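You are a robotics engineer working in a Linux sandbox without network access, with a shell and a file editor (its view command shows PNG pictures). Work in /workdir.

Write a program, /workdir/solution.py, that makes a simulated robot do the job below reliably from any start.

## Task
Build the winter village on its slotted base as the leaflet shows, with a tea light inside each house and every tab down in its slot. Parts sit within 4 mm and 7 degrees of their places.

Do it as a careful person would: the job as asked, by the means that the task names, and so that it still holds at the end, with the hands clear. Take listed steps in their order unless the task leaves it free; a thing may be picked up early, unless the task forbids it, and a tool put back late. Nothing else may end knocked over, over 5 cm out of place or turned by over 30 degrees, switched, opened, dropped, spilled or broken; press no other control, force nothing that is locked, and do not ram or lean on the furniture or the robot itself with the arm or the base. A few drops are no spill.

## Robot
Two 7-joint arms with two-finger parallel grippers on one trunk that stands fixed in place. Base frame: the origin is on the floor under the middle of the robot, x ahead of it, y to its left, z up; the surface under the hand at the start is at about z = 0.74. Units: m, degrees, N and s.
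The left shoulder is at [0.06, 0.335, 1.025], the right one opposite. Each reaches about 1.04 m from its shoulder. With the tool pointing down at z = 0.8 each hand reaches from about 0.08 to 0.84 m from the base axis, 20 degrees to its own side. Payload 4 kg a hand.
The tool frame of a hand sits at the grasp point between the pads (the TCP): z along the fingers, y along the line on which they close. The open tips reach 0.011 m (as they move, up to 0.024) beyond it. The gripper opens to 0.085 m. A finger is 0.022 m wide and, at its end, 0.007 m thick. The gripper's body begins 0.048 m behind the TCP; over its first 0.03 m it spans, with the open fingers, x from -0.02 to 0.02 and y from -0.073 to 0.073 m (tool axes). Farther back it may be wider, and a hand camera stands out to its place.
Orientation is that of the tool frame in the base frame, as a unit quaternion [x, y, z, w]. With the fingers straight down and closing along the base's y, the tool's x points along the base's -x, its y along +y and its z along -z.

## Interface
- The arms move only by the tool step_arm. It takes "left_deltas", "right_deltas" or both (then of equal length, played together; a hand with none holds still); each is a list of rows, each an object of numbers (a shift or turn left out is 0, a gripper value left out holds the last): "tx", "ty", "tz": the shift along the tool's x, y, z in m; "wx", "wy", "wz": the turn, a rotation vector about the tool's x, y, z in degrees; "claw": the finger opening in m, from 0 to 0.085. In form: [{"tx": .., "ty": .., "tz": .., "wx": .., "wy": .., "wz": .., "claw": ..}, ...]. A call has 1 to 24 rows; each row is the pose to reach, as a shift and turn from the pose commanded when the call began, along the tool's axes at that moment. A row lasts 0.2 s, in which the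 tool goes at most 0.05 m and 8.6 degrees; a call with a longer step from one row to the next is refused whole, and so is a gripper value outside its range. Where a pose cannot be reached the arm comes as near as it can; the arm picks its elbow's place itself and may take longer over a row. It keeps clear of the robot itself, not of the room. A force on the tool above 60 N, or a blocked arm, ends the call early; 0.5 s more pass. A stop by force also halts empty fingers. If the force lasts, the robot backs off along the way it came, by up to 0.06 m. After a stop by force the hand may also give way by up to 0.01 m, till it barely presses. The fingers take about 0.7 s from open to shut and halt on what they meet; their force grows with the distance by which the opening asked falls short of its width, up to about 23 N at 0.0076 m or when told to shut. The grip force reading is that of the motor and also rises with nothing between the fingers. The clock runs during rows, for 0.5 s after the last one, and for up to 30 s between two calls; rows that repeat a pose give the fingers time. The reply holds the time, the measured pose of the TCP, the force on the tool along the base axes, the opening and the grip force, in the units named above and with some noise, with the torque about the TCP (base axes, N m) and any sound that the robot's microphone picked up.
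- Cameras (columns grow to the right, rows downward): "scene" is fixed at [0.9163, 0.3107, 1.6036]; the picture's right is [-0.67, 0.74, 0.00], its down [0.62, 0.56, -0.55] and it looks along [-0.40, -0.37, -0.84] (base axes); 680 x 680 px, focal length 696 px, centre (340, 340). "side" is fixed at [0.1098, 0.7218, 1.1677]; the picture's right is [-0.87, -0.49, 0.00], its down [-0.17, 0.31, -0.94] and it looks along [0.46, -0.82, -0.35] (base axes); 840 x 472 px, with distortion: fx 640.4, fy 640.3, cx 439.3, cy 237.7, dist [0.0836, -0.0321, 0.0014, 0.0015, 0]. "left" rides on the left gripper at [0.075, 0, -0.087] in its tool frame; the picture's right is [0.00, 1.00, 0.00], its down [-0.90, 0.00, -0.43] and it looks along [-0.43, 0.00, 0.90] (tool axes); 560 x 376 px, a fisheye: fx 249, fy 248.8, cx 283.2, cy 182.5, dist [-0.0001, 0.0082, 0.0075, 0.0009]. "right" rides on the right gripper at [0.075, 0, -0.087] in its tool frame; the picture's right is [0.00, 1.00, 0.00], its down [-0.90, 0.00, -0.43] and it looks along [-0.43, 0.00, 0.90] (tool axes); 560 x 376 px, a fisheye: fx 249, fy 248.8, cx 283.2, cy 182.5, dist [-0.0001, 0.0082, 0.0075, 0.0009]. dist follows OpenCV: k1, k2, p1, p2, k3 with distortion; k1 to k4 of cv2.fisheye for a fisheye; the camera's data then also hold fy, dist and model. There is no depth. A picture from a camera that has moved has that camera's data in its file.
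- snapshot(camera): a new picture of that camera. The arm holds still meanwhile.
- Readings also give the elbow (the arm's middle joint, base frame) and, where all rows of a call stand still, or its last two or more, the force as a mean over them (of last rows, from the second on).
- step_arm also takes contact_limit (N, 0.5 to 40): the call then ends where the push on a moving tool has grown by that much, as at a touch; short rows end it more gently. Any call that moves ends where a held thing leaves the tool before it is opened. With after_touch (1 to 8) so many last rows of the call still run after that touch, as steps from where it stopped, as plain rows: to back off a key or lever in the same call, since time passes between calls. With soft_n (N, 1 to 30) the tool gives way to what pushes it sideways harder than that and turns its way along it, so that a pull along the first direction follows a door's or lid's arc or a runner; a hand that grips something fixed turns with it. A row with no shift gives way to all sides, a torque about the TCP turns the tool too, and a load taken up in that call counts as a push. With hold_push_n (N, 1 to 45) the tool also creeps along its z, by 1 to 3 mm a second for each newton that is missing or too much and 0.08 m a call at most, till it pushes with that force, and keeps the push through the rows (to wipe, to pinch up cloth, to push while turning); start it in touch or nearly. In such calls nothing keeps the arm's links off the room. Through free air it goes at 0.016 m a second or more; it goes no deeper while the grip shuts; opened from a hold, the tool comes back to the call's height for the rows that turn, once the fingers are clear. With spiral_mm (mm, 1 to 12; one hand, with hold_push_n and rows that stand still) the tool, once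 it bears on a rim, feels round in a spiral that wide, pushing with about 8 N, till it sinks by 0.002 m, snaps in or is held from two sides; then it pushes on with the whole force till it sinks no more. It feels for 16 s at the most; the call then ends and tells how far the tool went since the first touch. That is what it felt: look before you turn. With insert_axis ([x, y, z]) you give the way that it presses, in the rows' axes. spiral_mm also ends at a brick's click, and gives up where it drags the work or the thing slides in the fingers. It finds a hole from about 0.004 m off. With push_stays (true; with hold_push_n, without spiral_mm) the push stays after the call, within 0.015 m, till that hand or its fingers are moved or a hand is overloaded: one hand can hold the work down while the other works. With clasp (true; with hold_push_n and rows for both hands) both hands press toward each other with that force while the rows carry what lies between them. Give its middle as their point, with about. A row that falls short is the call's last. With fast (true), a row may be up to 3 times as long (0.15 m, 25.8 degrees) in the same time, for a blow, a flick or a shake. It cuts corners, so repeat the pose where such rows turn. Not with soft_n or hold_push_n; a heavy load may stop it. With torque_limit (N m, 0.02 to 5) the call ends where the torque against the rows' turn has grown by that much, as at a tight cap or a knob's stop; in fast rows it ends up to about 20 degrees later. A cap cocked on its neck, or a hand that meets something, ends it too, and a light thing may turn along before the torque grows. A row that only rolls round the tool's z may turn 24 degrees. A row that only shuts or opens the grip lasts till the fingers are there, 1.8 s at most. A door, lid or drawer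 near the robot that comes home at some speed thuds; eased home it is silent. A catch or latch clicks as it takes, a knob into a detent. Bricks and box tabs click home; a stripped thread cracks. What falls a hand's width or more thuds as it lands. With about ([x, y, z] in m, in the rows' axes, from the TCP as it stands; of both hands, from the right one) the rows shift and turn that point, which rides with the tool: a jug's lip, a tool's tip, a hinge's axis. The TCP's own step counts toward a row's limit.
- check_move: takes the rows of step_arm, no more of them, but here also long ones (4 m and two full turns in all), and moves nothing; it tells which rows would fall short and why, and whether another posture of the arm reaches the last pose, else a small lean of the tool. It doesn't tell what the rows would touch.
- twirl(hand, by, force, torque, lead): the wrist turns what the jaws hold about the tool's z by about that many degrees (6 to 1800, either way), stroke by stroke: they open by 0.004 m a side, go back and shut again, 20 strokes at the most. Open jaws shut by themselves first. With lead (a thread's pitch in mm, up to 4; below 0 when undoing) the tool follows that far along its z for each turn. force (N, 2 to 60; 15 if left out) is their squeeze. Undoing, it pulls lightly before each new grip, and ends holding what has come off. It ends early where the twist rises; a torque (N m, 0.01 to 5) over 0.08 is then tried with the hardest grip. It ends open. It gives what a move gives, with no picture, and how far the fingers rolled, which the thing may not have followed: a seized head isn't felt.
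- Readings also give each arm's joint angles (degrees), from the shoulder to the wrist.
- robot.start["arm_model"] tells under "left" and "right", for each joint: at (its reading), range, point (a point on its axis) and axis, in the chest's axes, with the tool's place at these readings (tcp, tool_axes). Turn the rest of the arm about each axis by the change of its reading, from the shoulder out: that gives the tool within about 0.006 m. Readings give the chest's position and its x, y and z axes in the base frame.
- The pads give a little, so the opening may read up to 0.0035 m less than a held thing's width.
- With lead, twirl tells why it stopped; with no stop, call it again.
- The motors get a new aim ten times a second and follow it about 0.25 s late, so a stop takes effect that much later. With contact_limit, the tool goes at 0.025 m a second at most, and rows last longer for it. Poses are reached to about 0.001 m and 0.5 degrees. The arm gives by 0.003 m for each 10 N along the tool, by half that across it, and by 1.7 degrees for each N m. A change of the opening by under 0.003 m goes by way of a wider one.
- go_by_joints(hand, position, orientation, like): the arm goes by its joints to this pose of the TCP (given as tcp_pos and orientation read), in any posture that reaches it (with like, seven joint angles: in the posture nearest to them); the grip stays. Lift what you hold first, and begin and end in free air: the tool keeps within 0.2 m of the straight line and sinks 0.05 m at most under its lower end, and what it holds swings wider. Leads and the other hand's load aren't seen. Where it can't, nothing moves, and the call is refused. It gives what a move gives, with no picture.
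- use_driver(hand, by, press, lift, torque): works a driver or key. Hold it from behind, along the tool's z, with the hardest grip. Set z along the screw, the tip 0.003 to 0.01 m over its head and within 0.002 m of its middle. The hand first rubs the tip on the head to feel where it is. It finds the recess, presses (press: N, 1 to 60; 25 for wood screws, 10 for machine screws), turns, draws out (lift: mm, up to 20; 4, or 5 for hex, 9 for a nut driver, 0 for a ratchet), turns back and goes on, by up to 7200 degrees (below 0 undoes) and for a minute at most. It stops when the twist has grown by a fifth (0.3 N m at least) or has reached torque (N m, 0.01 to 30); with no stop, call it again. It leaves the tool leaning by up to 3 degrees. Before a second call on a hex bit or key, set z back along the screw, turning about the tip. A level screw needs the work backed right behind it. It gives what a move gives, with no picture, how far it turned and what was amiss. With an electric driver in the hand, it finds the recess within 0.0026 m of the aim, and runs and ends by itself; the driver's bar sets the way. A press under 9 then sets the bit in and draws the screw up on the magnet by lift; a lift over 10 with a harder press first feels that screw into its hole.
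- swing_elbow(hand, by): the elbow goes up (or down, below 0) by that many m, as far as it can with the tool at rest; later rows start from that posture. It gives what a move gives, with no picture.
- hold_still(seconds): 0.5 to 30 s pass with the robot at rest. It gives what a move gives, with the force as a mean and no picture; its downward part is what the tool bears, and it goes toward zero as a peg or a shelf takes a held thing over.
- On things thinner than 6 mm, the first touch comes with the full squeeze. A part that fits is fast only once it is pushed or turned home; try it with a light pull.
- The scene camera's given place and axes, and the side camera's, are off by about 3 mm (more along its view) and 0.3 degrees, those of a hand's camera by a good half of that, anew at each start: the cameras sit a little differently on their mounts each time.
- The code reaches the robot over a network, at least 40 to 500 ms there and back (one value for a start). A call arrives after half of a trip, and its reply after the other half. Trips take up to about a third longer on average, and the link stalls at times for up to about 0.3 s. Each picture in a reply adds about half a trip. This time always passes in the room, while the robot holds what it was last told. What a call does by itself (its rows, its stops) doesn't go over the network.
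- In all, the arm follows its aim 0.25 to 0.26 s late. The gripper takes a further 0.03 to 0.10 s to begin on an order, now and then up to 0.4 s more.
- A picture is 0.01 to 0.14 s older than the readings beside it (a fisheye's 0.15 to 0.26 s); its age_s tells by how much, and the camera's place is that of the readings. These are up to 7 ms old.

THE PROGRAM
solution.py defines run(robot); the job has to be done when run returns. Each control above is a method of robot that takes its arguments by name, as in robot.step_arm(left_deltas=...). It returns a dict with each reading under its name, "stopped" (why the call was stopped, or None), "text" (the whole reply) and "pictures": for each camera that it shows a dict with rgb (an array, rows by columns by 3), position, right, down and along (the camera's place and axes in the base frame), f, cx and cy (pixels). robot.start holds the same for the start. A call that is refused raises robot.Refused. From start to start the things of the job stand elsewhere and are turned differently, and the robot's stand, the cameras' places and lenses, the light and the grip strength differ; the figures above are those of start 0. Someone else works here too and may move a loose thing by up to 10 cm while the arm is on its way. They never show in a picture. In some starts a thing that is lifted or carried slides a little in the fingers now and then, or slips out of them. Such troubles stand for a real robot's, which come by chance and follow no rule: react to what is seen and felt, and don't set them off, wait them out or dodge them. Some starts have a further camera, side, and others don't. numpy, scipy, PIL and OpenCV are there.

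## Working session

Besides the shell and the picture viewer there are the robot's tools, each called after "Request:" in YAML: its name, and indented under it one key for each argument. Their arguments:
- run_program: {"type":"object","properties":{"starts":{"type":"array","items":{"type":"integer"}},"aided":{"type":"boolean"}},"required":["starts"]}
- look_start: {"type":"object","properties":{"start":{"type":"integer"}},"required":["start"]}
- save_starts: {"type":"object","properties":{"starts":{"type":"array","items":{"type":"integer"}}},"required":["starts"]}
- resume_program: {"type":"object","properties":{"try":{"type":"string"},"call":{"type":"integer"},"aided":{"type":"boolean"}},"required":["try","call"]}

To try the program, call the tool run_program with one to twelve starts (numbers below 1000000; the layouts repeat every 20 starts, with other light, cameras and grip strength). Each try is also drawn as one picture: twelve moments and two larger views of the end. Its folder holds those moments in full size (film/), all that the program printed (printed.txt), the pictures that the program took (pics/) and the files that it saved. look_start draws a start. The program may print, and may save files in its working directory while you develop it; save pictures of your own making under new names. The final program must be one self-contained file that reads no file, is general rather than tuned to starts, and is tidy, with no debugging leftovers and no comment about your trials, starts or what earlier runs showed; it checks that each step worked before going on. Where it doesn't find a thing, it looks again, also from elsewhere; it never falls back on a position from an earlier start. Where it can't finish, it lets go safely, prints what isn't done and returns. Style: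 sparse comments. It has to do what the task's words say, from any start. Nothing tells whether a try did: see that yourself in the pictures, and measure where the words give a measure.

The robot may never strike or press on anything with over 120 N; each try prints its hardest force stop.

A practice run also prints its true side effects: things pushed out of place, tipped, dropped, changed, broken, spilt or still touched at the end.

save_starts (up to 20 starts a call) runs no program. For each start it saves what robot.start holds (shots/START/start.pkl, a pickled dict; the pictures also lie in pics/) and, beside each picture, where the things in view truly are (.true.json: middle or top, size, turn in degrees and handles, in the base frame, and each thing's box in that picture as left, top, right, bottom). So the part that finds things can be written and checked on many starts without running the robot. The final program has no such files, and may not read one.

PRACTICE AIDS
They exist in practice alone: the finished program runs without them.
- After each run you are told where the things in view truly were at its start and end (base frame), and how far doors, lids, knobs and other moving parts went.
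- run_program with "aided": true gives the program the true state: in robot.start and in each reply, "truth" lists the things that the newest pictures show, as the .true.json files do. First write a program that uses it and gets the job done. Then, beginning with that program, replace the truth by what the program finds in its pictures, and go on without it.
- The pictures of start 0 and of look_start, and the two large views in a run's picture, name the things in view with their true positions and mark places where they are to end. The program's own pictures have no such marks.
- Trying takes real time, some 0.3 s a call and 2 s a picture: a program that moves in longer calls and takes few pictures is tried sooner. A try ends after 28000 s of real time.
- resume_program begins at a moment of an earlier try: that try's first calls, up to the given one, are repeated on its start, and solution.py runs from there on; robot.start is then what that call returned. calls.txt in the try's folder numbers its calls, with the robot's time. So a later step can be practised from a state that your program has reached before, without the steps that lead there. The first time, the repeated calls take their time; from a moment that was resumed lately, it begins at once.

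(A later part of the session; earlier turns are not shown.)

```bash
cd /workdir; cat src/b_vision.py
```

```text
# ---------------------------------------------------------------- seeing

# Mean and spread of log(red/green), log(blue/green) and log(green/white), for upright and for lying faces.
PALETTE = [
    (WHITE, (0.02, -0.06, -0.68), (0.035, 0.045, 0.30)), (WHITE, (0.015, -0.025, -0.10), (0.03, 0.04, 0.30)),
    (TEAL, (-0.58, -0.05, -0.75), (0.16, 0.04, 0.35)), (TEAL, (-0.62, -0.01, -0.25), (0.14, 0.035, 0.30)),
    (BLUE, (-0.70, 0.15, -1.15), (0.28, 0.07, 0.40)), (BLUE, (-0.74, 0.20, -0.62), (0.22, 0.05, 0.30)),
    (GREEN, (-0.57, -0.16, -1.15), (0.10, 0.035, 0.30)), (GREEN, (-0.57, -0.12, -0.55), (0.10, 0.03, 0.30)),
    (SAGE, (-0.225, -0.08, -0.80), (0.05, 0.035, 0.30)), (SAGE, (-0.25, -0.03, -0.28), (0.05, 0.03, 0.25)),
    (BROWN, (0.26, -0.41, -1.25), (0.045, 0.08, 0.25)), (BROWN, (0.25, -0.37, -0.72), (0.04, 0.06, 0.22)),
    (WOOD, (0.04, -0.26, -0.55), (0.08, 0.10, 0.45)), (WOOD, (0.145, -0.26, -0.42), (0.04, 0.07, 0.25)),
    (AMBER, (0.21, -0.55, -0.70), (0.05, 0.09, 0.35)), (AMBER, (0.14, -0.38, -0.50), (0.04, 0.08, 0.30)),
    (SLATE, (-0.12, 0.00, -0.95), (0.03, 0.025, 0.28)), (DARK, (0.00, 0.00, -2.00), (0.15, 0.20, 0.45))]


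class View:
    """A picture with its camera."""

    def __init__(self, picture, hand=None):
        self.rgb = np.asarray(picture["rgb"], np.float32)
        if hand:
            self.given = hand.pose @ CAMERA
            self.pose = self.given @ hand.mount
        else:
            self.pose = self.given = shift(*picture["position"])
            axes = np.array([picture["right"], picture["down"], picture["along"]]).T
            self.pose[:3, :3] = Rotation.from_matrix(axes).as_matrix()
        self.focal = np.array([picture["f"], picture.get("fy", picture["f"])])
        self.centre = np.array([picture["cx"], picture["cy"]]) - 0.5
        self.fisheye = picture.get("model") == "fisheye"
        self.lens = np.asarray(picture.get("dist", np.zeros(5)))
        self.free = np.zeros(self.rgb.shape[:2], np.uint8)
        self.free[3:-3, 3:-3] = 1
        if hand:
            self.mask_gripper(hand.opening)
        self.colours = self.tones = self.slopes = None

    @property
    def eye(self):
        return self.pose[:3, 3]

    def project(self, points, pose=None):
        pose = self.pose if pose is None else pose
        local = (points - pose[:3, 3]) @ pose[:3, :3]
        radius, k = np.hypot(local[..., 0], local[..., 1]) + 1e-12, self.lens
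        if self.fisheye:
            angle = np.arctan2(radius, local[..., 2])
            square = angle * angle
            image = angle * (1 + square * (k[0] + square * (k[1] + square * (k[2] + square * k[3]))))
        else:
            image = np.minimum(radius / np.maximum(local[..., 2], 1e-6), 1.5)
            image = image * (1 + k[0] * image ** 2 + k[1] * image ** 4)
        return local[..., :2] * (image / radius)[..., None] * self.focal + self.centre

    def mask_gripper(self, opening):
        rows, columns = np.indices(self.free.shape)
        self.free[np.hypot(columns - self.centre[0], rows - self.centre[1]) > 1.09 * self.focal[0]] = 0
        tool = self.given @ inverse(CAMERA)
        for frame, outline, low, high in gripper_shape(round(opening / MM)).prisms[:7]:
            corners = np.vstack([lifted(outline, low[2]), lifted(outline, high[2])])
            pixels = self.project(apply(tool @ inverse(frame), corners))
            cv2.fillConvexPoly(self.free, cv2.convexHull(np.round(pixels).astype(np.int32)), 0)
        self.free = cv2.erode(self.free, np.ones((7, 7), np.uint8))

    def develop(self, white):
        """Sorts the pixels by colour and finds the edges, given what white looks like here."""
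        image = self.rgb / np.float32(white)
        smooth = cv2.GaussianBlur(image, (0, 0), 0.7)
        logs = np.log(smooth + 0.01)
        features = np.dstack([logs[..., 0] - logs[..., 1], logs[..., 2] - logs[..., 1], logs[..., 1]])
        likely = np.zeros(self.free.shape + (DARK + 1,), np.float32)
        for colour, mean, spread in PALETTE:
            likely[..., colour] += (1 + (((features - np.float32(mean)) / np.float32(spread)) ** 2).sum(-1) / 8) ** -5.5
        self.colours = likely / (likely.max(-1, keepdims=True) + 0.003)
        self.colours[..., AMBER] = maximum_filter(self.colours[..., AMBER], 3)
        self.tones = np.sqrt(smooth + 0.02)
        dx, dy = (cv2.Sobel(self.tones, cv2.CV_32F, *order, scale=1 / 8) for order in ((1, 0), (0, 1)))
        strength = (dx * dx + dy * dy).sum(-1)
        # Twice the edge's angle, so that both of its polarities count alike.
        slopes = np.dstack([(dx * dx - dy * dy).sum(-1), 2 * (dx * dy).sum(-1)])
        self.slopes = slopes / (maximum_filter(strength, 3) + 0.01 ** 2)[..., None]
        return self

    def cell(self, pixels):
        height, width = self.free.shape
        return (np.clip(pixels[..., 1] + 0.5, 0, height - 1).astype(int),
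                np.clip(pixels[..., 0] + 0.5, 0, width - 1).astype(int))

    def sees(self, points, bodies):
        seen = self.free[self.cell(self.project(points))] > 0
        seen[seen] = in_sight(self.eye, points[seen], bodies)
        return seen

    def unexplained(self, bodies):
        """The colours, without those that the bodies account for."""
        masks = np.zeros((DARK + 1,) + self.free.shape, np.uint8)
        for body in bodies:
            hull = cv2.convexHull(self.project(body.skin).astype(np.int32))
            for colour in set(body.shape.face_colours):
                cv2.polylines(cv2.fillConvexPoly(masks[colour], hull, 1), [hull], True, 1, 5)
        return uniform_filter(self.colours * (np.dstack(masks) == 0), (5, 5, 1))

    def facing(self, poses, points, normals):
        eyes = np.einsum("nij,ni->nj", poses[:, :3, :3], self.eye - poses[:, :3, 3])
        return (eyes @ normals.T - (points * normals).sum(1)) / length(eyes)[:, None]

    def pixels(self, poses, points):
        return self.project(points @ poses[:, :3, :3].transpose(0, 2, 1) + poses[:, None, :3, 3])

    def edge_pixels(self, poses, edges):
        """Where edge samples fall, their outward normals in the picture, and how plainly they show."""
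        points, inward, own, other = edges.transpose(1, 0, 2)
        shown = np.clip(2.5 * self.facing(poses, points, own) - 0.3, 0, 1) * (self.facing(poses, points, other) < 0.12)
        pixels = self.pixels(poses, points)
        along = unit(self.pixels(poses, points + np.cross(inward, own) * MM) - pixels)
        return pixels, along[..., ::-1] * (-1, 1), shown

    def match(self, shape, pose, others, reach):
        """Finds each visible edge sample in the picture, up to reach pixels across its edge."""
        pixels, normals, plain = (a[0] for a in self.edge_pixels(pose[None], shape.edges))
        shown = plain > 0
        shown[shown] = self.sees(apply(pose, shape.edges[shown, 0]), others + [Body(shape, pose)])
        pixels, normals, colours = pixels[shown], normals[shown], shape.edge_colours[shown]
        if not shown.any():
            return np.zeros((0, 3)), pixels, normals, np.zeros(0)
        offsets = np.arange(-reach - 2, reach + 2.1, 0.5)
        line = (pixels[:, None] + normals[:, None] * offsets[:, None]).astype(np.float32)
        profile = cv2.remap(self.tones, line, None, cv2.INTER_CUBIC) ** 2
        step = length(profile[:, 5:-3] - profile[:, 3:-5])
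        own = self.colours[(*self.cell(line), colours[:, None])]
        merit = np.sqrt(step) * (0.1 + own[:, :-8]) * (1 - 0.6 * own[:, 8:])
        merit *= np.exp(-0.5 * (offsets[4:-4] / reach) ** 2) * self.free[self.cell(line[:, 4:-4])]
        peak = (step[:, 1:-1] >= step[:, :-2]) & (step[:, 1:-1] > step[:, 2:])
        merit = merit[:, 1:-1] * peak
        rows, best = np.arange(len(pixels)), merit.argmax(1)
        before, top, after = (step[rows, best + k] for k in range(3))
        offset = offsets[best + 5] + 0.25 * (before - after) / np.minimum(before - 2 * top + after, -1e-9)
        weight = np.minimum(merit[rows, best] / 0.15, 1) * (top > 0.012) * plain[shown]
        good = weight > 0.1
        return (shape.edges[shown, 0][good], (pixels + normals * offset[:, None])[good], normals[good], weight[good])


def likeness(shape, poses, views, others=None, every=1):
    """How well the pictures bear out each pose, from 0 to 1; others may hide parts of the first pose."""
    faces, colours, edges = shape.faces[::every], shape.face_colours[::every], shape.edges[::every]
    marked = colours != shape.edge_colours[0]
    totals = np.zeros((6, len(poses)))
    for view in views:
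        cells = view.cell(view.pixels(poses, faces[:, 0]))
        weight = np.clip(view.facing(poses, faces[:, 0], faces[:, 1]) * 2.5 - 0.3, 0, 1) * view.free[cells]
        pixels, normals, shown = view.edge_pixels(poses, edges)
        shown = shown * view.free[view.cell(pixels)]
        if others is not None:
            bodies = others + [Body(shape, poses[0])]
            for flags, points in ((weight[0], faces[:, 0]), (shown[0], edges[:, 0])):
                flags[flags > 0] *= view.sees(apply(poses[0], points[flags > 0]), bodies)
        slopes = view.slopes[view.cell(pixels)]
        nx, ny = normals[..., 0], normals[..., 1]
        aligned = np.maximum(slopes[..., 0] * (nx * nx - ny * ny) + slopes[..., 1] * 2 * nx * ny, 0)
        hits = view.colours[(*cells, colours)] * weight
        totals += [hits.sum(1), (aligned * shown).sum(1), weight.sum(1), shown.sum(1), hits @ marked, weight @ marked]
    # A pose of which little shows is not borne out, however well that little fits.
    colour, outline = totals[:2] / np.hypot(totals[2:4], [[0.16 * len(faces)], [0.06 * len(edges)]])
    if marked.any():
        colour *= np.minimum(0.2 + (1.1 * totals[4] + 0.05 * marked.sum()) / (totals[5] + 0.1 * marked.sum()), 1)
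    return np.sqrt(colour * (0.05 + outline))


def solve(errors, weights, start, spread):
    """Robust least squares on pixel errors, with each unknown held to zero by its spread."""
    x, spread = start.copy(), np.asarray(spread, float)
    for scale in (2.0, 1.0, 0.6, 0.6):
        error = errors(x)
        slope = np.stack([(errors(x + step) - error) / 0.01 for step in np.eye(len(x)) * 0.01], 1)
        weighted = slope.T * (weights / (1 + (error / scale) ** 2))
        x -= np.linalg.solve(weighted @ slope + np.diag(spread ** -2), weighted @ error + x / spread ** 2)
    return x


def refine(shape, pose, views, others, spread, pivot=np.eye(4), reaches=(5, 3, 2)):
    """Moves a pose onto the edges in the pictures; spread (mm, degrees) is its freedom about pivot."""
    x, before, after = np.zeros(6), pose @ pivot, inverse(pivot)
    for reach in reaches:
        found = [view.match(shape, before @ twist(x) @ after, others, reach) for view in views]

        def errors(x):
            moved = before @ twist(x) @ after
            return np.concatenate([((view.project(apply(moved, points)) - pixels) * normals).sum(1)
                                   for view, (points, pixels, normals, _) in zip(views, found)])
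        x = solve(errors, np.concatenate([f[3] for f in found]), x, spread)
    return before @ twist(x) @ after


def calibrate(base, views):
    """Finds the base's pose together with how a hand's camera sits on its mount."""
    x = np.zeros(12)
    for reach in (10, 5, 2.5, 2):
        for view in views:
            view.pose = view.given @ twist(x[6:])
        found = [view.match(base.shape, base.pose @ twist(x[:6]), [], reach) for view in views]

        def errors(x):
            pose, mount = base.pose @ twist(x[:6]), twist(x[6:])
            return np.concatenate([((view.project(apply(pose, points), view.given @ mount) - pixels) * normals).sum(1)
                                   for view, (points, pixels, normals, _) in zip(views, found)])
        x = solve(errors, np.concatenate([f[3] for f in found]), x, [9, 9, 5, 0.01, 0.01, 3, 2, 2, 2, 0.3, 0.3, 0.3])
    for view in views:
        view.pose = view.given @ twist(x[6:])
    return base.pose @ twist(x[:6]), twist(x[6:])


def climb(shape, poses, views, pivot):
    """Keeps the likeliest poses and jiggles each towards a better likeness, round by round."""
    every = 1 + len(shape.edges) // 150
    scores = np.concatenate([likeness(shape, batch, views, every=every) for batch in np.array_split(poses, 8)])
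    for keep, size in (96, 1), (64, 0.9), (48, 0.7), (32, 0.6), (24, 0.45), (16, 0.3), (12, 0.2):
        poses = poses[np.argsort(-scores)[:keep]]
        steps = RANDOM.normal(size=(24, 6)) * (5, 5, 5, 10, 10, 10) * size * np.linspace(0, 1, 24)[:, None] ** 0.3
        trials = poses[:, None] @ shift(*pivot) @ twist(steps) @ shift(*-pivot)
        scores = likeness(shape, trials.reshape(-1, 4, 4), views, every=every).reshape(len(poses), -1)
        poses, scores = trials[np.arange(len(poses)), scores.argmax(1)], scores.max(1)
    return poses[np.argsort(-scores)]


def poses_around(kind, point, pivot, views):
    """The likeliest poses of a part, turned any way, that has its pivot near a point."""
    level = [turn(z=yaw) @ turn(x=90 * (kind.form == "card")) for yaw in RANDOM.uniform(0, 360, 1500)]
    turns = Rotation.random(9000, RANDOM).as_rotvec(degrees=True)
    poses = np.vstack([level, twist(np.c_[0 * turns, turns])])
    poses[:, :3, 3] = point + RANDOM.normal(size=(len(poses), 3)) * (0.005, 0.005, 0.007)
    poses = climb(kind.shape, poses @ shift(*-pivot), views, pivot)
    return [*poses[:6], poses[0] @ shift(*kind.middle) @ turn(x=180) @ shift(*-kind.middle)]


def fit(kind, pose, views, others):
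    """A part fitted freely to the pictures, with its likeness."""
    part = Part(kind, refine(kind.shape, pose, views, others, [3, 3, 3, 5, 5, 5], shift(*kind.middle), (4, 2, 2)))
    part.score = likeness(kind.shape, part.pose[None], views, others)[0]
    return part


def ground_grid(xs, ys, z):
    return np.stack(np.broadcast_arrays(xs[:, None], ys, z), -1)


def find_base(shape, view):
    """The white base on its dark mat in a single picture, and its likeness."""
    steps, pitch = np.arange(-120, 121), 0.005
    pattern = np.pad(np.ones((29, 61), np.float32), 6)
    found = []
    for yaw in range(-90, 90, 4):
        frame = shift(0.5, 0, TABLE_TOP + (MAT_HEIGHT + BASE_HEIGHT) * MM) @ turn(z=yaw)
        grid = apply(frame, ground_grid(steps * pitch, steps * pitch, 0))
        cells = view.cell(view.project(grid))
        scores = cv2.matchTemplate(view.rgb[cells][..., 2].copy(), pattern, cv2.TM_CCOEFF_NORMED)
        scores *= cv2.blur(view.free[cells].astype(np.float32), pattern.shape[::-1])[20:-20, 36:-36]
        row, column = np.unravel_index(scores.argmax(), scores.shape)
        found.append((scores.max(), placed_at(frame, grid[row + 20, column + 36])))
    pose = max(found, key=lambda f: f[0])[1]
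    view.develop(np.percentile(view.rgb[view.cell(view.project(apply(pose, shape.faces[:, 0])))], 65, 0) + 1)
    poses = [refine(shape, pose @ turn(z=yaw), [view], [], [9, 9, 1, 0.01, 0.01, 3], reaches=(8, 4, 2))
             for yaw in (0, 180)]
    scores = likeness(shape, np.array(poses), [view])
    return poses[scores.argmax()], scores.max()
```

```bash
cd /workdir; cat src/a_geom.py
```

```text
"""Builds the winter village on its slotted base, in the order of the leaflet."""
from contextlib import contextmanager, suppress
from functools import lru_cache
from itertools import islice, product

import cv2
import numpy as np
from scipy.ndimage import maximum_filter, uniform_filter
from scipy.optimize import linear_sum_assignment
from scipy.spatial.transform import Rotation

MM = 0.001
UP = np.array([0.0, 0.0, 1.0])
TABLE_TOP = 0.74
RANDOM = np.random.default_rng(0)


class Trouble(Exception):
    """A step did not work out."""


# ---------------------------------------------------------------- poses and shapes

def shift(x=0.0, y=0.0, z=0.0):
    pose = np.eye(4)
    pose[:3, 3] = x, y, z
    return pose


def turn(x=0.0, y=0.0, z=0.0):
    pose = np.eye(4)
    pose[:3, :3] = Rotation.from_rotvec([x, y, z], degrees=True).as_matrix()
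    return pose


def twist(steps):
    """Poses from rows of three shifts (mm) and a rotation vector (degrees)."""
    steps = np.array(steps, float)
    poses = np.tile(np.eye(4), steps.shape[:-1] + (1, 1))
    poses[..., :3, :3] = Rotation.from_rotvec(steps[..., 3:], degrees=True).as_matrix()
    poses[..., :3, 3] = steps[..., :3] * MM
    return poses


def placed_at(pose, position):
    pose = pose.copy()
    pose[:3, 3] = position
    return pose


def inverse(pose):
    return np.linalg.inv(pose)


def apply(pose, points):
    return np.asarray(points) @ pose[:3, :3].T + pose[:3, 3]


def length(vectors):
    return np.linalg.norm(vectors, axis=-1)


def unit(vectors):
    return vectors / (length(vectors)[..., None] + 1e-12)


def rotvec(pose):
    return Rotation.from_matrix(pose[:3, :3]).as_rotvec(degrees=True)


def angle_between(a, b):
    return np.degrees(np.arccos(np.clip(np.dot(a, b), -1, 1)))


def rectangle(width, height, x=0.0, y=0.0):
    return np.array([(-1, -1), (1, -1), (1, 1), (-1, 1)]) * (width / 2, height / 2) + (x, y)


def circle(radius, x=0.0, y=0.0, corners=32):
    angles = np.arange(corners) * 2 * np.pi / corners
    return radius * np.c_[np.cos(angles), np.sin(angles)] + (x, y)


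def mirrored(half):
    return np.array(half + [(-x, y) for x, y in half[::-1] if x], float)


def outline_distance(outline, points):
    """Distance of plane points from a polygon, negative inside."""
    sides = np.roll(outline, -1, 0) - outline
    dx, dy = (points[:, None, k] - outline[:, k] for k in (0, 1))
    along = np.clip((dx * sides[:, 0] + dy * sides[:, 1]) / (sides ** 2).sum(1), 0, 1)
    distance = np.hypot(dx - along * sides[:, 0], dy - along * sides[:, 1]).min(1)
    spans = (dy < 0) != (dy < sides[:, 1])
    left = (sides[:, 0] * dy > sides[:, 1] * dx) == (sides[:, 1] > 0)
    return np.where((spans & left).sum(1) % 2, -distance, distance)


def along_outline(outline, spacing):
    """Points on an anticlockwise polygon, with their outward normals."""
    points, normals = [], []
    for a, b in zip(outline, np.roll(outline, -1, 0)):
        count = max(1, round(length(b - a) / spacing))
        points += [a + (b - a) * (k + 0.5) / count for k in range(count)]
        normals += [unit((b - a)[::-1] * (1, -1))] * count
    return np.array(points), np.array(normals)


def within_outline(outline, spacing, margin):
    low, high = outline.min(0), outline.max(0)
    counts = np.maximum(1, np.round((high - low) / spacing)).astype(int)
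    grid = low + (np.array(list(np.ndindex(*counts))) + 0.5) * (high - low) / counts
    return grid[outline_distance(outline, grid) < -margin]


def lifted(points, height):
    return np.c_[points, np.full(len(points), height)]


class Shape:
    """A union of prisms, given in mm, with samples of the edges and faces a camera can see."""

    def __init__(self, spacing=2.5):
        self.spacing = spacing
        self.prisms = []
        self.skin = self.rims = np.zeros((0, 3))
        # An edge sample: point, way into its face, that face's normal, the next face's normal.
        self.edges, self.edge_colours = np.zeros((0, 4, 3)), np.zeros(0, int)
        self.faces, self.face_colours = np.zeros((0, 2, 3)), np.zeros(0, int)

    def solid(self, outline, low, high, frame=np.eye(4)):
        self.prisms.append((inverse(frame), outline * MM, np.r_[outline.min(0), low] * MM,
                            np.r_[outline.max(0), high] * MM))
        rim = np.vstack([outline, along_outline(outline, 2 * self.spacing)[0]])
        cap = within_outline(outline, 2 * self.spacing, 0)
        levels = np.linspace(low, high, int((high - low) / (2 * self.spacing)) + 2)
        points = [lifted(rim, z) for z in levels] + [lifted(cap, low), lifted(cap, high)]
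        self.skin = np.vstack([self.skin, apply(frame, np.vstack(points) * MM)])
        rim = np.vstack([outline, along_outline(outline, self.spacing / 2)[0]])
        self.rims = np.vstack([self.rims] + [apply(frame, lifted(rim, z) * MM) for z in levels])
        return self

    def add_edges(self, frame, colour, points, *directions):
        turned = [np.broadcast_to(d, points.shape) @ frame[:3, :3].T for d in directions]
        self.edges = np.vstack([self.edges, np.stack([apply(frame, points * MM), *turned], 1)])
        self.edge_colours = np.r_[self.edge_colours, np.full(len(points), colour)]

    def add_faces(self, frame, colour, points, normal):
        normals = np.broadcast_to(normal, points.shape) @ frame[:3, :3].T
        self.faces = np.vstack([self.faces, np.stack([apply(frame, points * MM), normals], 1)])
        self.face_colours = np.r_[self.face_colours, np.full(len(points), colour)]

    def paint(self, outline, height, side, colour, frame=np.eye(4), marks=(), contrast=True):
        """A flat face with printed or cut marks; without contrast only its silhouette shows."""
        normal = side * UP
        points, out = along_outline(outline, self.spacing)
        out = lifted(out, 0)
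        self.add_edges(frame, colour, lifted(points, height), -out, normal, -normal if contrast else out)
        inner = within_outline(outline, 1.8 * self.spacing, 1)
        for mark, mark_colour in marks:
            points, out = along_outline(mark, min(self.spacing, 2.5))
            self.add_edges(frame, colour, lifted(points, height), lifted(out, 0), normal, -normal)
            inner = inner[outline_distance(mark, inner) > 1]
            if mark_colour is not None:
                self.add_faces(frame, mark_colour, lifted(within_outline(mark, 4.5, 1.9), height), normal)
        self.add_faces(frame, colour, lifted(inner, height), normal)
        return self

    def dyed(self, outline, low, high, colour, frame=np.eye(4), contrast=False):
        """A prism of one colour all over."""
        self.solid(outline, low, high, frame)
        points, out = along_outline(outline, self.spacing)
        for height, side in ((low, -1), (high, 1)):
            self.paint(outline, height, side, colour, frame, contrast=contrast)
            self.add_edges(frame, colour, lifted(points, height), -side * UP, lifted(out, 0), side * UP)
        for z in np.arange(low + 3, high - 1, 2 * self.spacing):
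            self.add_faces(frame, colour, lifted(points[::2], z), lifted(out[::2], 0))
        sides = lifted(unit(np.roll(outline, -1, 0) - outline), 0)
        out = np.cross(sides, UP)
        for z in np.arange(low + 3, high - 1, self.spacing):
            self.add_edges(frame, colour, lifted(outline, z), sides, out, np.roll(out, 1, 0))
            self.add_edges(frame, colour, lifted(outline, z), -np.roll(sides, 1, 0), np.roll(out, 1, 0), out)
        return self

    def distance(self, points, limit):
        """Signed distance of points from the shape, capped at limit."""
        result = np.full(len(points), limit)
        for frame, outline, low, high in self.prisms:
            local = apply(frame, points)
            beyond = np.maximum(low - local, local - high)
            near = beyond.max(1) < limit
            if near.any():
                gaps = np.c_[outline_distance(outline, local[near]), beyond[near, 2]]
                distance = length(np.maximum(gaps, 0)) + np.minimum(gaps.max(1), 0)
                result[near] = np.minimum(result[near], distance)
        return result

    def hides(self, eye, points):
        hidden = np.zeros(len(points), bool)
        for frame, outline, low, high in self.prisms:
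            start = apply(frame, eye)
            rays = apply(frame, points) - start + 1e-12
            a, b = (low - start) / rays, (high - start) / rays
            enter, leave = np.minimum(a, b).max(1), np.minimum(np.maximum(a, b).min(1), 0.992)
            through = np.flatnonzero((0 < enter) & (enter < leave) & ~hidden)
            if len(through):
                steps = np.linspace(enter[through], leave[through], 9, axis=1)
                samples = start + rays[through, None] * steps[..., None]
                hidden[through] = (outline_distance(outline, samples.reshape(-1, 3)) < 0).reshape(-1, 9).any(1)
        return hidden


class Body:
    def __init__(self, shape, pose=None):
        self.shape, self.pose = shape, pose

    @property
    def skin(self):
        return apply(self.pose, self.shape.skin)

    def distance(self, points, limit):
        return self.shape.distance(apply(inverse(self.pose), points), limit).min()

    def clear_of(self, others, margin):
        skin = self.skin
        low, high = skin.min(0) - 0.01 - margin, skin.max(0) + 0.01 + margin
        for other in others:
            theirs = other.skin
            if (theirs.min(0) < high).all() and (theirs.max(0) > low).all():
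                if self.distance(theirs, margin) < margin or other.distance(skin, margin) < margin:
                    return False
        return True


def in_sight(eye, points, bodies):
    seen = np.ones(len(points), bool)
    for body in bodies:
        back = inverse(body.pose)
        seen[seen] = ~body.shape.hides(apply(back, eye), apply(back, points[seen]))
    return seen


# ---------------------------------------------------------------- the kit

WHITE, TEAL, BLUE, GREEN, SAGE, BROWN, WOOD, AMBER, SLATE, DARK = range(10)
STANDING = turn(x=90)
TAB = 11
BASE_HEIGHT, MAT_HEIGHT, WELL_DEPTH = 18, 8, 4
HOUSES = {"blue": dict(colour=BLUE, at=(22, 52), wall=38, rise=22),
          "teal": dict(colour=TEAL, at=(22, -44), wall=56, rise=26)}
FIRS = {"short": dict(colour=SAGE, at=(12, 122), half=22, height=64),
        "tall": dict(colour=GREEN, at=(20, -120), half=27, height=88)}
FENCE_AT, BEAR_AT = (-46, -62), (-46, 40)
RACKS = [(x, y) for x in (-105, -45, 15, 75) for y in (-320, -220, 220, 320) if (x, abs(y)) != (-105, 320)]


class Kind:
    """A sort of part. Its frame is under its middle; z is up, and y is through a card or along a ridge."""

    def __init__(self, name, form, shape, colour, outline=None):
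        self.name, self.form, self.shape, self.colour, self.outline = name, form, shape, colour, outline
        self.height = shape.skin[:, 2].max()
        self.middle = np.array([0, 0, self.height / 2])
        # How far it sinks into its place, the turn after which it is the same, and whether a roof covers it.
        self.entry, self.period, self.enclosed = TAB * MM, 180, False


class Part(Body):
    def __init__(self, kind, pose):
        super().__init__(kind.shape, pose)
        self.kind, self.place, self.score = kind, None, 0.0

    @property
    def centre(self):
        return apply(self.pose, self.kind.middle)


def card(name, colour, half, marks=()):
    outline, shape = mirrored(half), Shape()
    if colour == WHITE:
        shape.dyed(outline, -1.5, 1.5, colour, STANDING)
        for mark, mark_colour in marks:
            shape.face_colours[outline_distance(mark, shape.faces[:, 0, ::2] / MM) < 0] = mark_colour
    else:
        shape.solid(outline, -1.5, 1.5, STANDING)
        for side in (-1, 1):
            shape.paint(outline, 1.5 * side, side, colour, STANDING, marks)
    return Kind(name, "card", shape, colour, outline)


def tab(width):
    return [(width / 2 - 2, 0), (width / 2, 2), (width / 2, TAB)]


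def roof(name, colour, rise):
    slope = np.arctan2(rise, 28)
    under = 33.5 * np.tan(slope)
    ridge = under + 2.5 / np.cos(slope)
    profile = mirrored([(0, under), (33.5, 0), (33.5 + 2.5 * np.sin(slope), 2.5 * np.cos(slope)), (0, ridge)])
    shape = Shape(3).dyed(profile, -29, 29, WHITE, STANDING)
    shape.solid(rectangle(12, 8, 0, under - 7.5), -19, 19, STANDING)
    shape.spacing = 1.6
    shape.dyed(mirrored([(0, ridge), (7, ridge - rise / 4), (7, ridge + 17)]), -7, 7, colour, STANDING)
    kind = Kind(name, "roof", shape, WHITE)
    kind.under, kind.entry = under, 14 * MM
    return kind


def on_base(x, y, z, yaw):
    return shift(x * MM, y * MM, z * MM) @ turn(z=yaw)


def leaflet_steps():
    """The kind of part and its place on the base, for each move of the leaflet in turn."""
    shape = Shape().dyed(circle(18), 0, 17, WHITE, contrast=True).solid(circle(0.5, corners=8), 17, 32)
    flame = lifted(circle(1, corners=8), 0)
    for z in (22, 24, 26):
        shape.add_faces(np.eye(4), AMBER, flame + z * UP, unit(flame + UP * (z - 22) / 2))
    light = Kind("tea light", "light", shape, WHITE)
    light.middle, light.entry, light.period = 9 * MM * UP, WELL_DEPTH * MM, 60
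    lights, sides, gables, roofs, feet, crowns = [], [], [], [], [], []
    for name, house in HOUSES.items():
        (x, y), colour, eave = house["at"], house["colour"], TAB + house["wall"]
        floors = np.arange(28.5, eave - 10, 23)
        side = card(f"{name} side wall", colour, tab(24) + [(21.5, TAB), (21.5, eave - 1)],
                    [(rectangle(12, 14, u, z), WOOD) for u in (-10, 10) for z in floors])
        gable = card(f"{name} gable wall", colour, tab(34) + [(28, TAB), (28, eave), (0, eave + house["rise"])],
                     [(rectangle(10, 14, u, z), WOOD) for u in (-17, 17) for z in floors]
                     + [(mirrored([(7, 12), (7, 34.5), (0, 38.5)]), None), (circle(5, 0, eave + 6.5, 12), WOOD)])
        top = roof(f"{name} roof", colour, house["rise"])
        light.enclosed = side.enclosed = gable.enclosed = True
        lights.append((light, on_base(x, y, -WELL_DEPTH, 0)))
        sides += [(side, on_base(x, y + d, -TAB, 0)) for d in (-26.5, 26.5)]
        gables += [(gable, on_base(x + d, y, -TAB, 90)) for d in (23.5, -23.5)]
        roofs.append((top, on_base(x, y, house["wall"] + house["rise"] - top.under, 90)))
    for name, fir in FIRS.items():
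        tiers = [(u * fir["half"], z * fir["height"]) for u, z in
                 ((1, 0), (0.62, 0.3), (0.86, 0.3), (0.42, 0.56), (0.66, 0.56), (0.25, 0.78), (0.42, 0.78), (0, 1))]
        joint, top = 0.4 * fir["height"], tiers[5][1]
        foot = tiers[:6] + [(3.4, top), (1.7, top - 4), (1.7, joint)]
        crown = card(f"{name} fir crown", fir["colour"], [(1.7, joint), (1.7, 4), (3.4, 0)] + tiers)
        feet.append((card(f"{name} fir foot", fir["colour"], tab(28) + [(u, z + TAB) for u, z in foot]),
                     on_base(*fir["at"], -TAB, 90)))
        crown.entry = top * MM
        crowns.append((crown, on_base(*fir["at"], 0, 0)))
    pickets = [(u + du, z) for u in (22, 11) for du, z in ((4, 33), (0, 38), (-4, 33), (-4, 29.5), (-7, 29.5))]
    fence = card("fence", BROWN, tab(40) + [(26, TAB)] + pickets + [(4, 33), (0, 38)])
    bear = card("bear", WHITE, tab(20) + [(17.5, TAB), (18, 22), (14.5, 32), (13, 37), (11, 39), (13.3, 44),
                                          (12, 52), (13.5, 55), (10, 59), (6, 55)], [(rectangle(30, 5, 0, 34.5), BLUE)])
    figures = [(fence, on_base(*FENCE_AT, -TAB, 90)), (bear, on_base(*BEAR_AT, -TAB, 90))]
    return lights + sides + gables + roofs + feet + crowns + figures


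def base_shape():
    cuts = [rectangle(3.4, 40.6, *FENCE_AT), rectangle(3.4, 20.6, *BEAR_AT)]
    cuts += [rectangle(3.4, 28.6, *fir["at"]) for fir in FIRS.values()]
    for x, y in (house["at"] for house in HOUSES.values()):
        cuts.append(circle(18.8, x, y))
        for side in (-1, 1):
            cuts += [rectangle(3.4, 34.6, x + 23.5 * side, y), rectangle(24.6, 3.4, x, y + 26.5 * side)]
    outline = rectangle(140, 300)
    return Shape(6).solid(outline, -BASE_HEIGHT, 0).paint(outline, 0, 1, WHITE, marks=[(c, None) for c in cuts])


def mat_shape():
    """The mat with its racks and the base's corner stops, in the frame of a centred base."""
    outline, top = rectangle(330, 760, -50), -BASE_HEIGHT
    shape = Shape(12).solid(outline, top - MAT_HEIGHT, top).paint(outline, top, 1, SLATE)
    shape.spacing = 6
    for x, y in RACKS:
        shape.dyed(rectangle(15.4, 66, x, y), top, top + 9, WOOD)
    for sx, sy in product((-1, 1), repeat=2):
        shape.solid(rectangle(12, 30, 77 * sx, 148 * sy), top, top + 8)
        shape.solid(rectangle(30, 12, 68 * sx, 157 * sy), top, top + 8)
    return shape


def table_shape():
    top = -BASE_HEIGHT - MAT_HEIGHT
    return Shape(200).solid(rectangle(800, 1800, 130), top - 30, top)


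def leaflet_shape():
    """The leaflet on its stand, with its frame in the middle of its foot."""
    shape = Shape(12).solid(np.array([(-5, 0), (200, 0), (158, 270)], float), -215, 215, STANDING)
    shape.paint(rectangle(150, 410, 75), 0, 1, WHITE, turn(y=-59))
    shape.add_faces(np.eye(4), WOOD, lifted(within_outline(rectangle(30, 440, -20), 12, 0), 0), UP)
    return shape


# ---------------------------------------------------------------- the gripper

CAMERA = shift(0.075, 0, -0.087) @ turn(y=-25.5) @ turn(z=90)


def tip_reach(opening):
    """How far the finger tips stand beyond the TCP."""
    return np.sqrt(0.0575 ** 2 - (opening / 2 - 0.0057) ** 2) - 0.033


@lru_cache(maxsize=None)
def gripper_shape(opening_mm):
    tip, gap, wide = tip_reach(opening_mm * MM) / MM, opening_mm / 2, opening_mm / 85
    finger = np.array([(0, 0), (0, -38), (15, -38), (15, -9), (7.2, -5), (7.2, 0)]) + (gap, tip)
    knuckle = np.array([(0, -38), (0, -52), (33, -56), (31, -46), (15, -36)]) + (gap, tip)
    links = np.array([(gap, tip - 52), (5, -80), (66 + 6 * wide, -78 - 14 * wide),
                      (64 + 8 * wide, -60 - 22 * wide), (gap + 33, tip - 52)])
    shape = Shape(2)
    for yaw in (-90, 90):
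        frame = turn(z=yaw) @ STANDING
        for outline, half, shape.spacing in ((finger, 11, 2), (knuckle, 14, 3), (links, 19.5, 4)):
            shape.solid(outline, -half, half, frame)
    shape.solid(rectangle(40, 76), -78, -62)
    shape.spacing = 7
    shape.solid(circle(46, corners=16), -310, -78)
    return shape.solid(rectangle(60, 40, 72), -125, -84).solid(rectangle(50, 96, 62), -190, -145)
```

```bash
cd /workdir; ls -la runs/015_start56; cat runs/015_start56/printed.txt | tail -20; cat runs/015_start56/log.txt | cut -c1-200 | head -20; tail -5 runs/015_start56/calls.txt; for s in 41 43 44 46 47 50 51 54 55; do echo == $s; ./lg 015_start$s 'loose|END' 1 250; ./lg 015_start$s 'END' 1 400; done
```

```text
total 1324
drwxr-xr-x  4 agent agent    4096 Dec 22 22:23 .
drwxr-xr-x 41 agent agent    4096 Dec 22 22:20 ..
-rw-r--r--  1 agent agent     968 Jan  1  1970 calls.txt
drwxr-xr-x  2 agent agent    4096 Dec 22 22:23 film
-rw-r--r--  1 agent agent 1238862 Jan  1  1970 film.png
-rw-r--r--  1 agent agent     319 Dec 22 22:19 log.txt
drwxr-xr-x  2 agent agent    4096 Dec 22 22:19 pics
-rw-r--r--  1 agent agent       0 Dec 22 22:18 printed.txt
-rw-r--r--  1 agent agent   86885 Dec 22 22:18 solution.py
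[6]   swing left [-41.2, 11.4, -43.8, 94.6, 8.1, 77.2, 86.0]
[9]   swing right [-41.8, 11.5, -44.5, 94.7, 8.3, 77.1, 85.9]
[28] cal left [535.03  40.24 766.63] [-0.2 -0.6 -2.4 -0.2 -0.  -0.3]
[64] cal right [535.01  40.14 765.99] [ 1.8 -0.2 -4.2  0.1 -0.1 -0.1]
[84]   update bear 0.32 [-0.3  0.3  0.1  0.4 -0.  -0.1] 
46 78.6 s step_arm
47 78.6 s snapshot
48 78.9 s check_move
49 84.0 s step_arm
50 84.1 s snapshot
== 41
[96]   loose 48 [('0.87', [285, 0, 773], 'truth-est [ 0.37  0.31 -1.54] tilt 0/1'), ('0.85', [280, -147, 757], 'truth-est [-0.36  0.43 -0.31] tilt 0/1'), ('0.78', [260, 447, 774], 'truth-est [-0.18 -0.93  0.21] tilt 0/0'), ('0.77', [212, 27, 754], 't
[5065] END open [] {'go_by_joints': array([ 8.  , 47.93]), 'check_move': array([577.  , 733.55]), 'step_arm': array([1180.  , 2457.87]), 'snapshot': array([406.  , 478.44])} 755.323035417
== 43
[105]   loose 50 [('0.87', [285, -142, 758], 'truth-est [-0.15  0.21 -0.78] tilt 0/1'), ('0.81', [240, 28, 770], 'truth-est [-0.87  0.43 -1.49] tilt 8/7'), ('0.80', [283, 305, 758], 'truth-est [ 0.17  0.37 -1.03] tilt 0/3'), ('0.78', [274, 192, 776],
[3664] END open ['short fir foot', 'tall fir foot', 'short fir crown', 'tall fir crown', 'fence', 'bear'] {'go_by_joints': array([ 6.  , 33.91]), 'check_move': array([365.  , 478.09]), 'step_arm': array([ 843.  , 2004.92]), 'snapshot': array([261.  , 338.81]), 'step_arm_spiral': array([  8.  , 301.69])} 438.957306767
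== 44
[88]   loose 48 [('0.85', [356, 65, 775], 'truth-est [-0.05 -0.99 -1.2 ] tilt 0/1'), ('0.82', [319, -261, 772], 'truth-est [-0.24 -0.65 -0.98] tilt 0/1'), ('0.80', [304, 317, 757], 'truth-est [-0.12 -0.34  0.48] tilt 0/2'), ('0.76', [283, 83, 757], '
[4006] END open [] {'go_by_joints': array([ 5.  , 26.73]), 'check_move': array([445.  , 558.54]), 'step_arm': array([ 910.  , 1983.78]), 'snapshot': array([328. , 402.9]), 'step_arm_spiral': array([ 2.  , 30.34])} 531.994685027
== 46
[90]   loose 48 [('0.88', [360, 225, 756], 'truth-est [ 0.06 -0.61  0.95] tilt 0/0'), ('0.88', [353, 36, 773], 'truth-est [-0.11 -0.73 -1.67] tilt 0/1'), ('0.83', [283, 207, 774], 'truth-est [ 0.84 -0.28 -0.29] tilt 0/0'), ('0.77', [262, 23, 754], 't
[4239] END open ['tall fir foot', 'short fir crown', 'tall fir crown', 'fence', 'bear'] {'go_by_joints': array([ 7. , 40.7]), 'check_move': array([466.  , 517.15]), 'step_arm': array([1026.  , 2031.66]), 'snapshot': array([346.  , 385.39]), 'step_arm_spiral': array([  9.  , 189.79])} 615.783430805
== 47
[97]   loose 50 [('0.87', [370, -125, 758], 'truth-est [-0.5  -0.24 -0.76] tilt 0/1'), ('0.85', [293, -282, 769], 'truth-est [ 0.22 -0.32 -2.15] tilt 7/7'), ('0.84', [327, 52, 775], 'truth-est [ 0.04  0.9  -1.49] tilt 0/1'), ('0.83', [307, 175, 758],
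[3888] END open [] {'go_by_joints': array([ 5.  , 35.36]), 'check_move': array([428.  , 538.43]), 'step_arm': array([ 948.  , 1876.77]), 'snapshot': array([313.  , 355.89])} 584.936631466
== 50
[100]   loose 48 [('0.88', [306, -309, 757], 'truth-est [0.13 0.05 0.46] tilt 0/2'), ('0.85', [279, 311, 757], 'truth-est [-0.12 -0.05  0.18] tilt 0/0'), ('0.84', [260, 227, 775], 'truth-est [-0.34 -0.17 -1.21] tilt 0/0'), ('0.84', [243, -207, 772], 
[5459] END open [] {'go_by_joints': array([ 5.  , 23.03]), 'check_move': array([555.  , 731.34]), 'step_arm': array([1109.  , 2270.13]), 'snapshot': array([434.  , 529.03]), 'step_arm_spiral': array([1.  , 9.45])} 738.529154016
== 51
[97]   loose 50 [('0.85', [267, -169, 772], 'truth-est [-0.01  0.46 -1.21] tilt 0/1'), ('0.82', [233, 249, 758], 'truth-est [-0.02  0.22 -0.92] tilt 0/1'), ('0.79', [325, 409, 771], 'truth-est [ 0.07  0.37 -0.86] tilt 7/6'), ('0.78', [214, 22, 754], 
[5350] END open ['bear'] {'go_by_joints': array([ 9. , 45.7]), 'check_move': array([703.  , 566.17]), 'step_arm': array([1391.  , 2337.57]), 'snapshot': array([513.  , 537.28]), 'step_arm_spiral': array([ 2.  , 23.74])} 1194.496876254
== 54
[87]   loose 50 [('0.85', [376, 359, 775], 'truth-est [ 0.46  0.01 -0.94] tilt 0/0'), ('0.83', [376, 122, 757], 'truth-est [ 0.14 -0.4  -0.36] tilt 0/1'), ('0.71', [291, -219, 772], 'truth-est [ 0.59  1.94 -1.4 ] tilt 0/2'), ('0.63', [395, -274, 758]
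[1826] END open ['blue side wall', 'teal side wall', 'teal side wall', 'blue gable wall', 'blue gable wall', 'teal gable wall', 'teal gable wall', 'blue roof', 'teal roof', 'short fir foot', 'tall fir foot', 'short fir crown', 'tall fir crown', 'fence', 'bear'] {'go_by_joints': array([ 4.  , 22.38]), 'check_move': array([285.  , 137.21]), 'step_arm': array([502.  , 949.27]), 'snapshot': array([257
== 55
[82]   loose 48 [('0.87', [261, -88, 773], 'truth-est [-0.23 -0.28 -2.07] tilt 0/0'), ('0.84', [251, 168, 757], 'truth-est [-0.08  0.08  0.04] tilt 0/1'), ('0.83', [255, 85, 776], 'truth-est [-0.63  0.03 -1.63] tilt 0/1'), ('0.76', [218, 6, 754], 'tr
[4176] END open ['short fir crown', 'tall fir crown', 'fence', 'bear'] {'go_by_joints': array([ 3.  , 15.11]), 'check_move': array([471.  , 586.89]), 'step_arm': array([ 968.  , 1866.32]), 'snapshot': array([363.  , 407.58]), 'step_arm_spiral': array([1.  , 7.47])} 738.687599321
```

```bash
cd /workdir; for s in 41 43 44 46 47 50 51 54 55; do echo == $s; grep -c 'way out' runs/015_start$s/log.txt; done; ./lg 015_start47 'STEP|way out|TROUBLE|inspect|closed|feel|wiggle' 45 170
```

```text
== 41
9
== 43
6
== 44
8
== 46
6
== 47
10
== 50
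8
== 51
11
== 54
1
== 55
6
[97] STEP tea light call 50
[125]   closed right call 61 cost 0.0 w 36.0/35.7  [-134.    0.   -1.] [ 0.   0.  -0.1  0.  -0.1  0. ]
[132] TROUBLE in inspect call 64 : the tea light slipped out of the fingers
[214]   closed right call 98 cost 0.0 w 36.0/35.5  [-107.    0.   -0.] [ 0.6 -0.   0.6 -0.  -0.1  0. ]
[225]   inspect [ 0.   0.1  0.2 -0.   0.  -0. ] 0.59
[246]   feel [0.2 0.2 5.8] -> [-0.6  0.7 -0. ]
[258] STEP tea light call 126
[297]   closed right call 141 cost 0.0 w 36.0/35.0  [-114.    0.    0.] [ 1.3 -0.   0.  -0.  -0.2  0. ]
[305] TROUBLE in inspect call 144 : the tea light slipped out of the fingers
[401]   closed right call 177 cost 1.8 w 36.0/36.0  [-131.   -3.   -1.] [-0.6  0.   0.6  0.   0.   0. ]
[411]   inspect [ 0.5 -0.2 -0.6  0.1  0.1 -0. ] 0.69
[440]   closed left call 197 cost 0.8 w 36.0/35.6  [173. -45.   0.] [ 0.1 -0.   0.7  0.   0.1 -0. ]
[457]   inspect [-0.  -0.1 -0.2  0.  -0.  -0. ] 0.65
[478]   feel [-0.2 -0.1  6.3] -> [ 0.5 -0.1  0.3]
[490] STEP blue side wall call 227
[516]   closed left call 238 cost 0.2 w 3.0/2.7  [91. -0.  2.] [-0.2  0.   0.9  0.   0.1  0. ]
[516]   way out [25.  0. 12.]
[528]   inspect [-0.1 -0.   0.5 -0.  -0.2 -0. ] 0.82
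[550]   feel [ 0.3 -1.  12. ] -> [ 0.4  0.  11.1]
[552]   wiggle [-0.6  1.4 11. ] [-1.1, 0.9, 7.7]
[554]   feel [-0.6  1.4 11. ] -> [-0.6  1.4 11.1]
[557]   wiggle [-0.7  0.6 10.9] [-0.3, -0.1, 7.6]
[559] TROUBLE in seat call 262 : the blue side wall did not go down into its place
[570]   inspect [ 0.2  0.  -0.5  0.  -0.  -0. ] 0.81
[594]   feel [ 0.5  0.3 12.5] -> [-0.2 -0.5 -0.6]
[613] STEP blue side wall call 292
[640]   closed right call 304 cost 1.6 w 3.0/3.0  [-91.   0.   5.] [-0.5  0.   0.4  0.   0.2  0. ]
[640]   way out [17.68 17.68 12.  ]
[660]   inspect [-0.5 -0.  -0.2 -0.   0.2 -0. ] 0.81
[682]   feel [ 0.3  1.7 14.2] -> [ 0.7  1.6 10.9]
[685]   wiggle [ 0.9  2.1 10.8] [-1.0, -1.1, 7.9]
[687]   feel [ 0.9  2.1 10.8] -> [ 0.7  0.9 10.6]
[690]   wiggle [ 0.4  0.3 -0.3] [-2.2, -1.2, 6.6]
[712] STEP teal side wall call 342
[738]   closed left call 355 cost 0.0 w 3.0/3.0  [90. -1.  1.] [-0.4  0.   1.2  0.   0.4  0. ]
[738]   way out [25.  0. 12.]
[750]   inspect [ 0.9 -0.   0.9 -0.  -0.4 -0. ] 0.80
[772]   feel [-0.1 -0.2 13.4] -> [0.2 0.  0. ]
[790] STEP teal side wall call 384
[816]   closed left call 394 cost 0.0 w 3.0/2.9  [89. -0.  6.] [-0.8  0.  -1.9  0.  -0.2 -0. ]
[825] TROUBLE in inspect call 397 : the teal side wall slipped out of the fingers
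[933]   closed right call 437 cost 2.3 w 43.0/42.7 flush [-158.   -0.   -0.] [-0.2 -0.   0.3 -0.  -0.1  0. ]
[944]   inspect [-0.1 -0.   0.9 -0.2  0.  -0. ] 0.84
[972]   closed left call 454 cost 0.0 w 3.0/3.1  [179. -45.  -0.] [-0.4  0.  -0.   0.   0.   0. ]
[992]   inspect [-0.2  0.  -0.5  0.   0.3  0. ] 0.81
```

```bash
cd /workdir; for s in 41 43 44 46 47 50 51 54 55; do grep -m1 loose runs/015_start$s/log.txt | awk '{print $NF}'; grep -E 'loose|close |pickup' runs/015_start$s/log.txt | awk '{print $NF}' | tr -d s | sort -n | tail -3 | tr '\n' ' '; echo; done; nproc; free -m; cat /sys/fs/cgroup/memory.max /sys/fs/cgroup/memory.events 2>/dev/null; dmesg 2>/dev/null | tail -3
```

```text
329s
21.6 33 329 
346s
19.8 27.2 346 
336s
30.9 32.6 336 
390s
20.8 25.0 390 
385s
25.8 29.0 385 
385s
25.2 27.5 385 
249s
19.9 29.8 249 
289s
19 19 289 
370s
34.3 41.2 370 
2
               total        used        free      shared  buff/cache   available
Mem:            3984         378        3555          13         295        3606
Swap:              0           0           0
```

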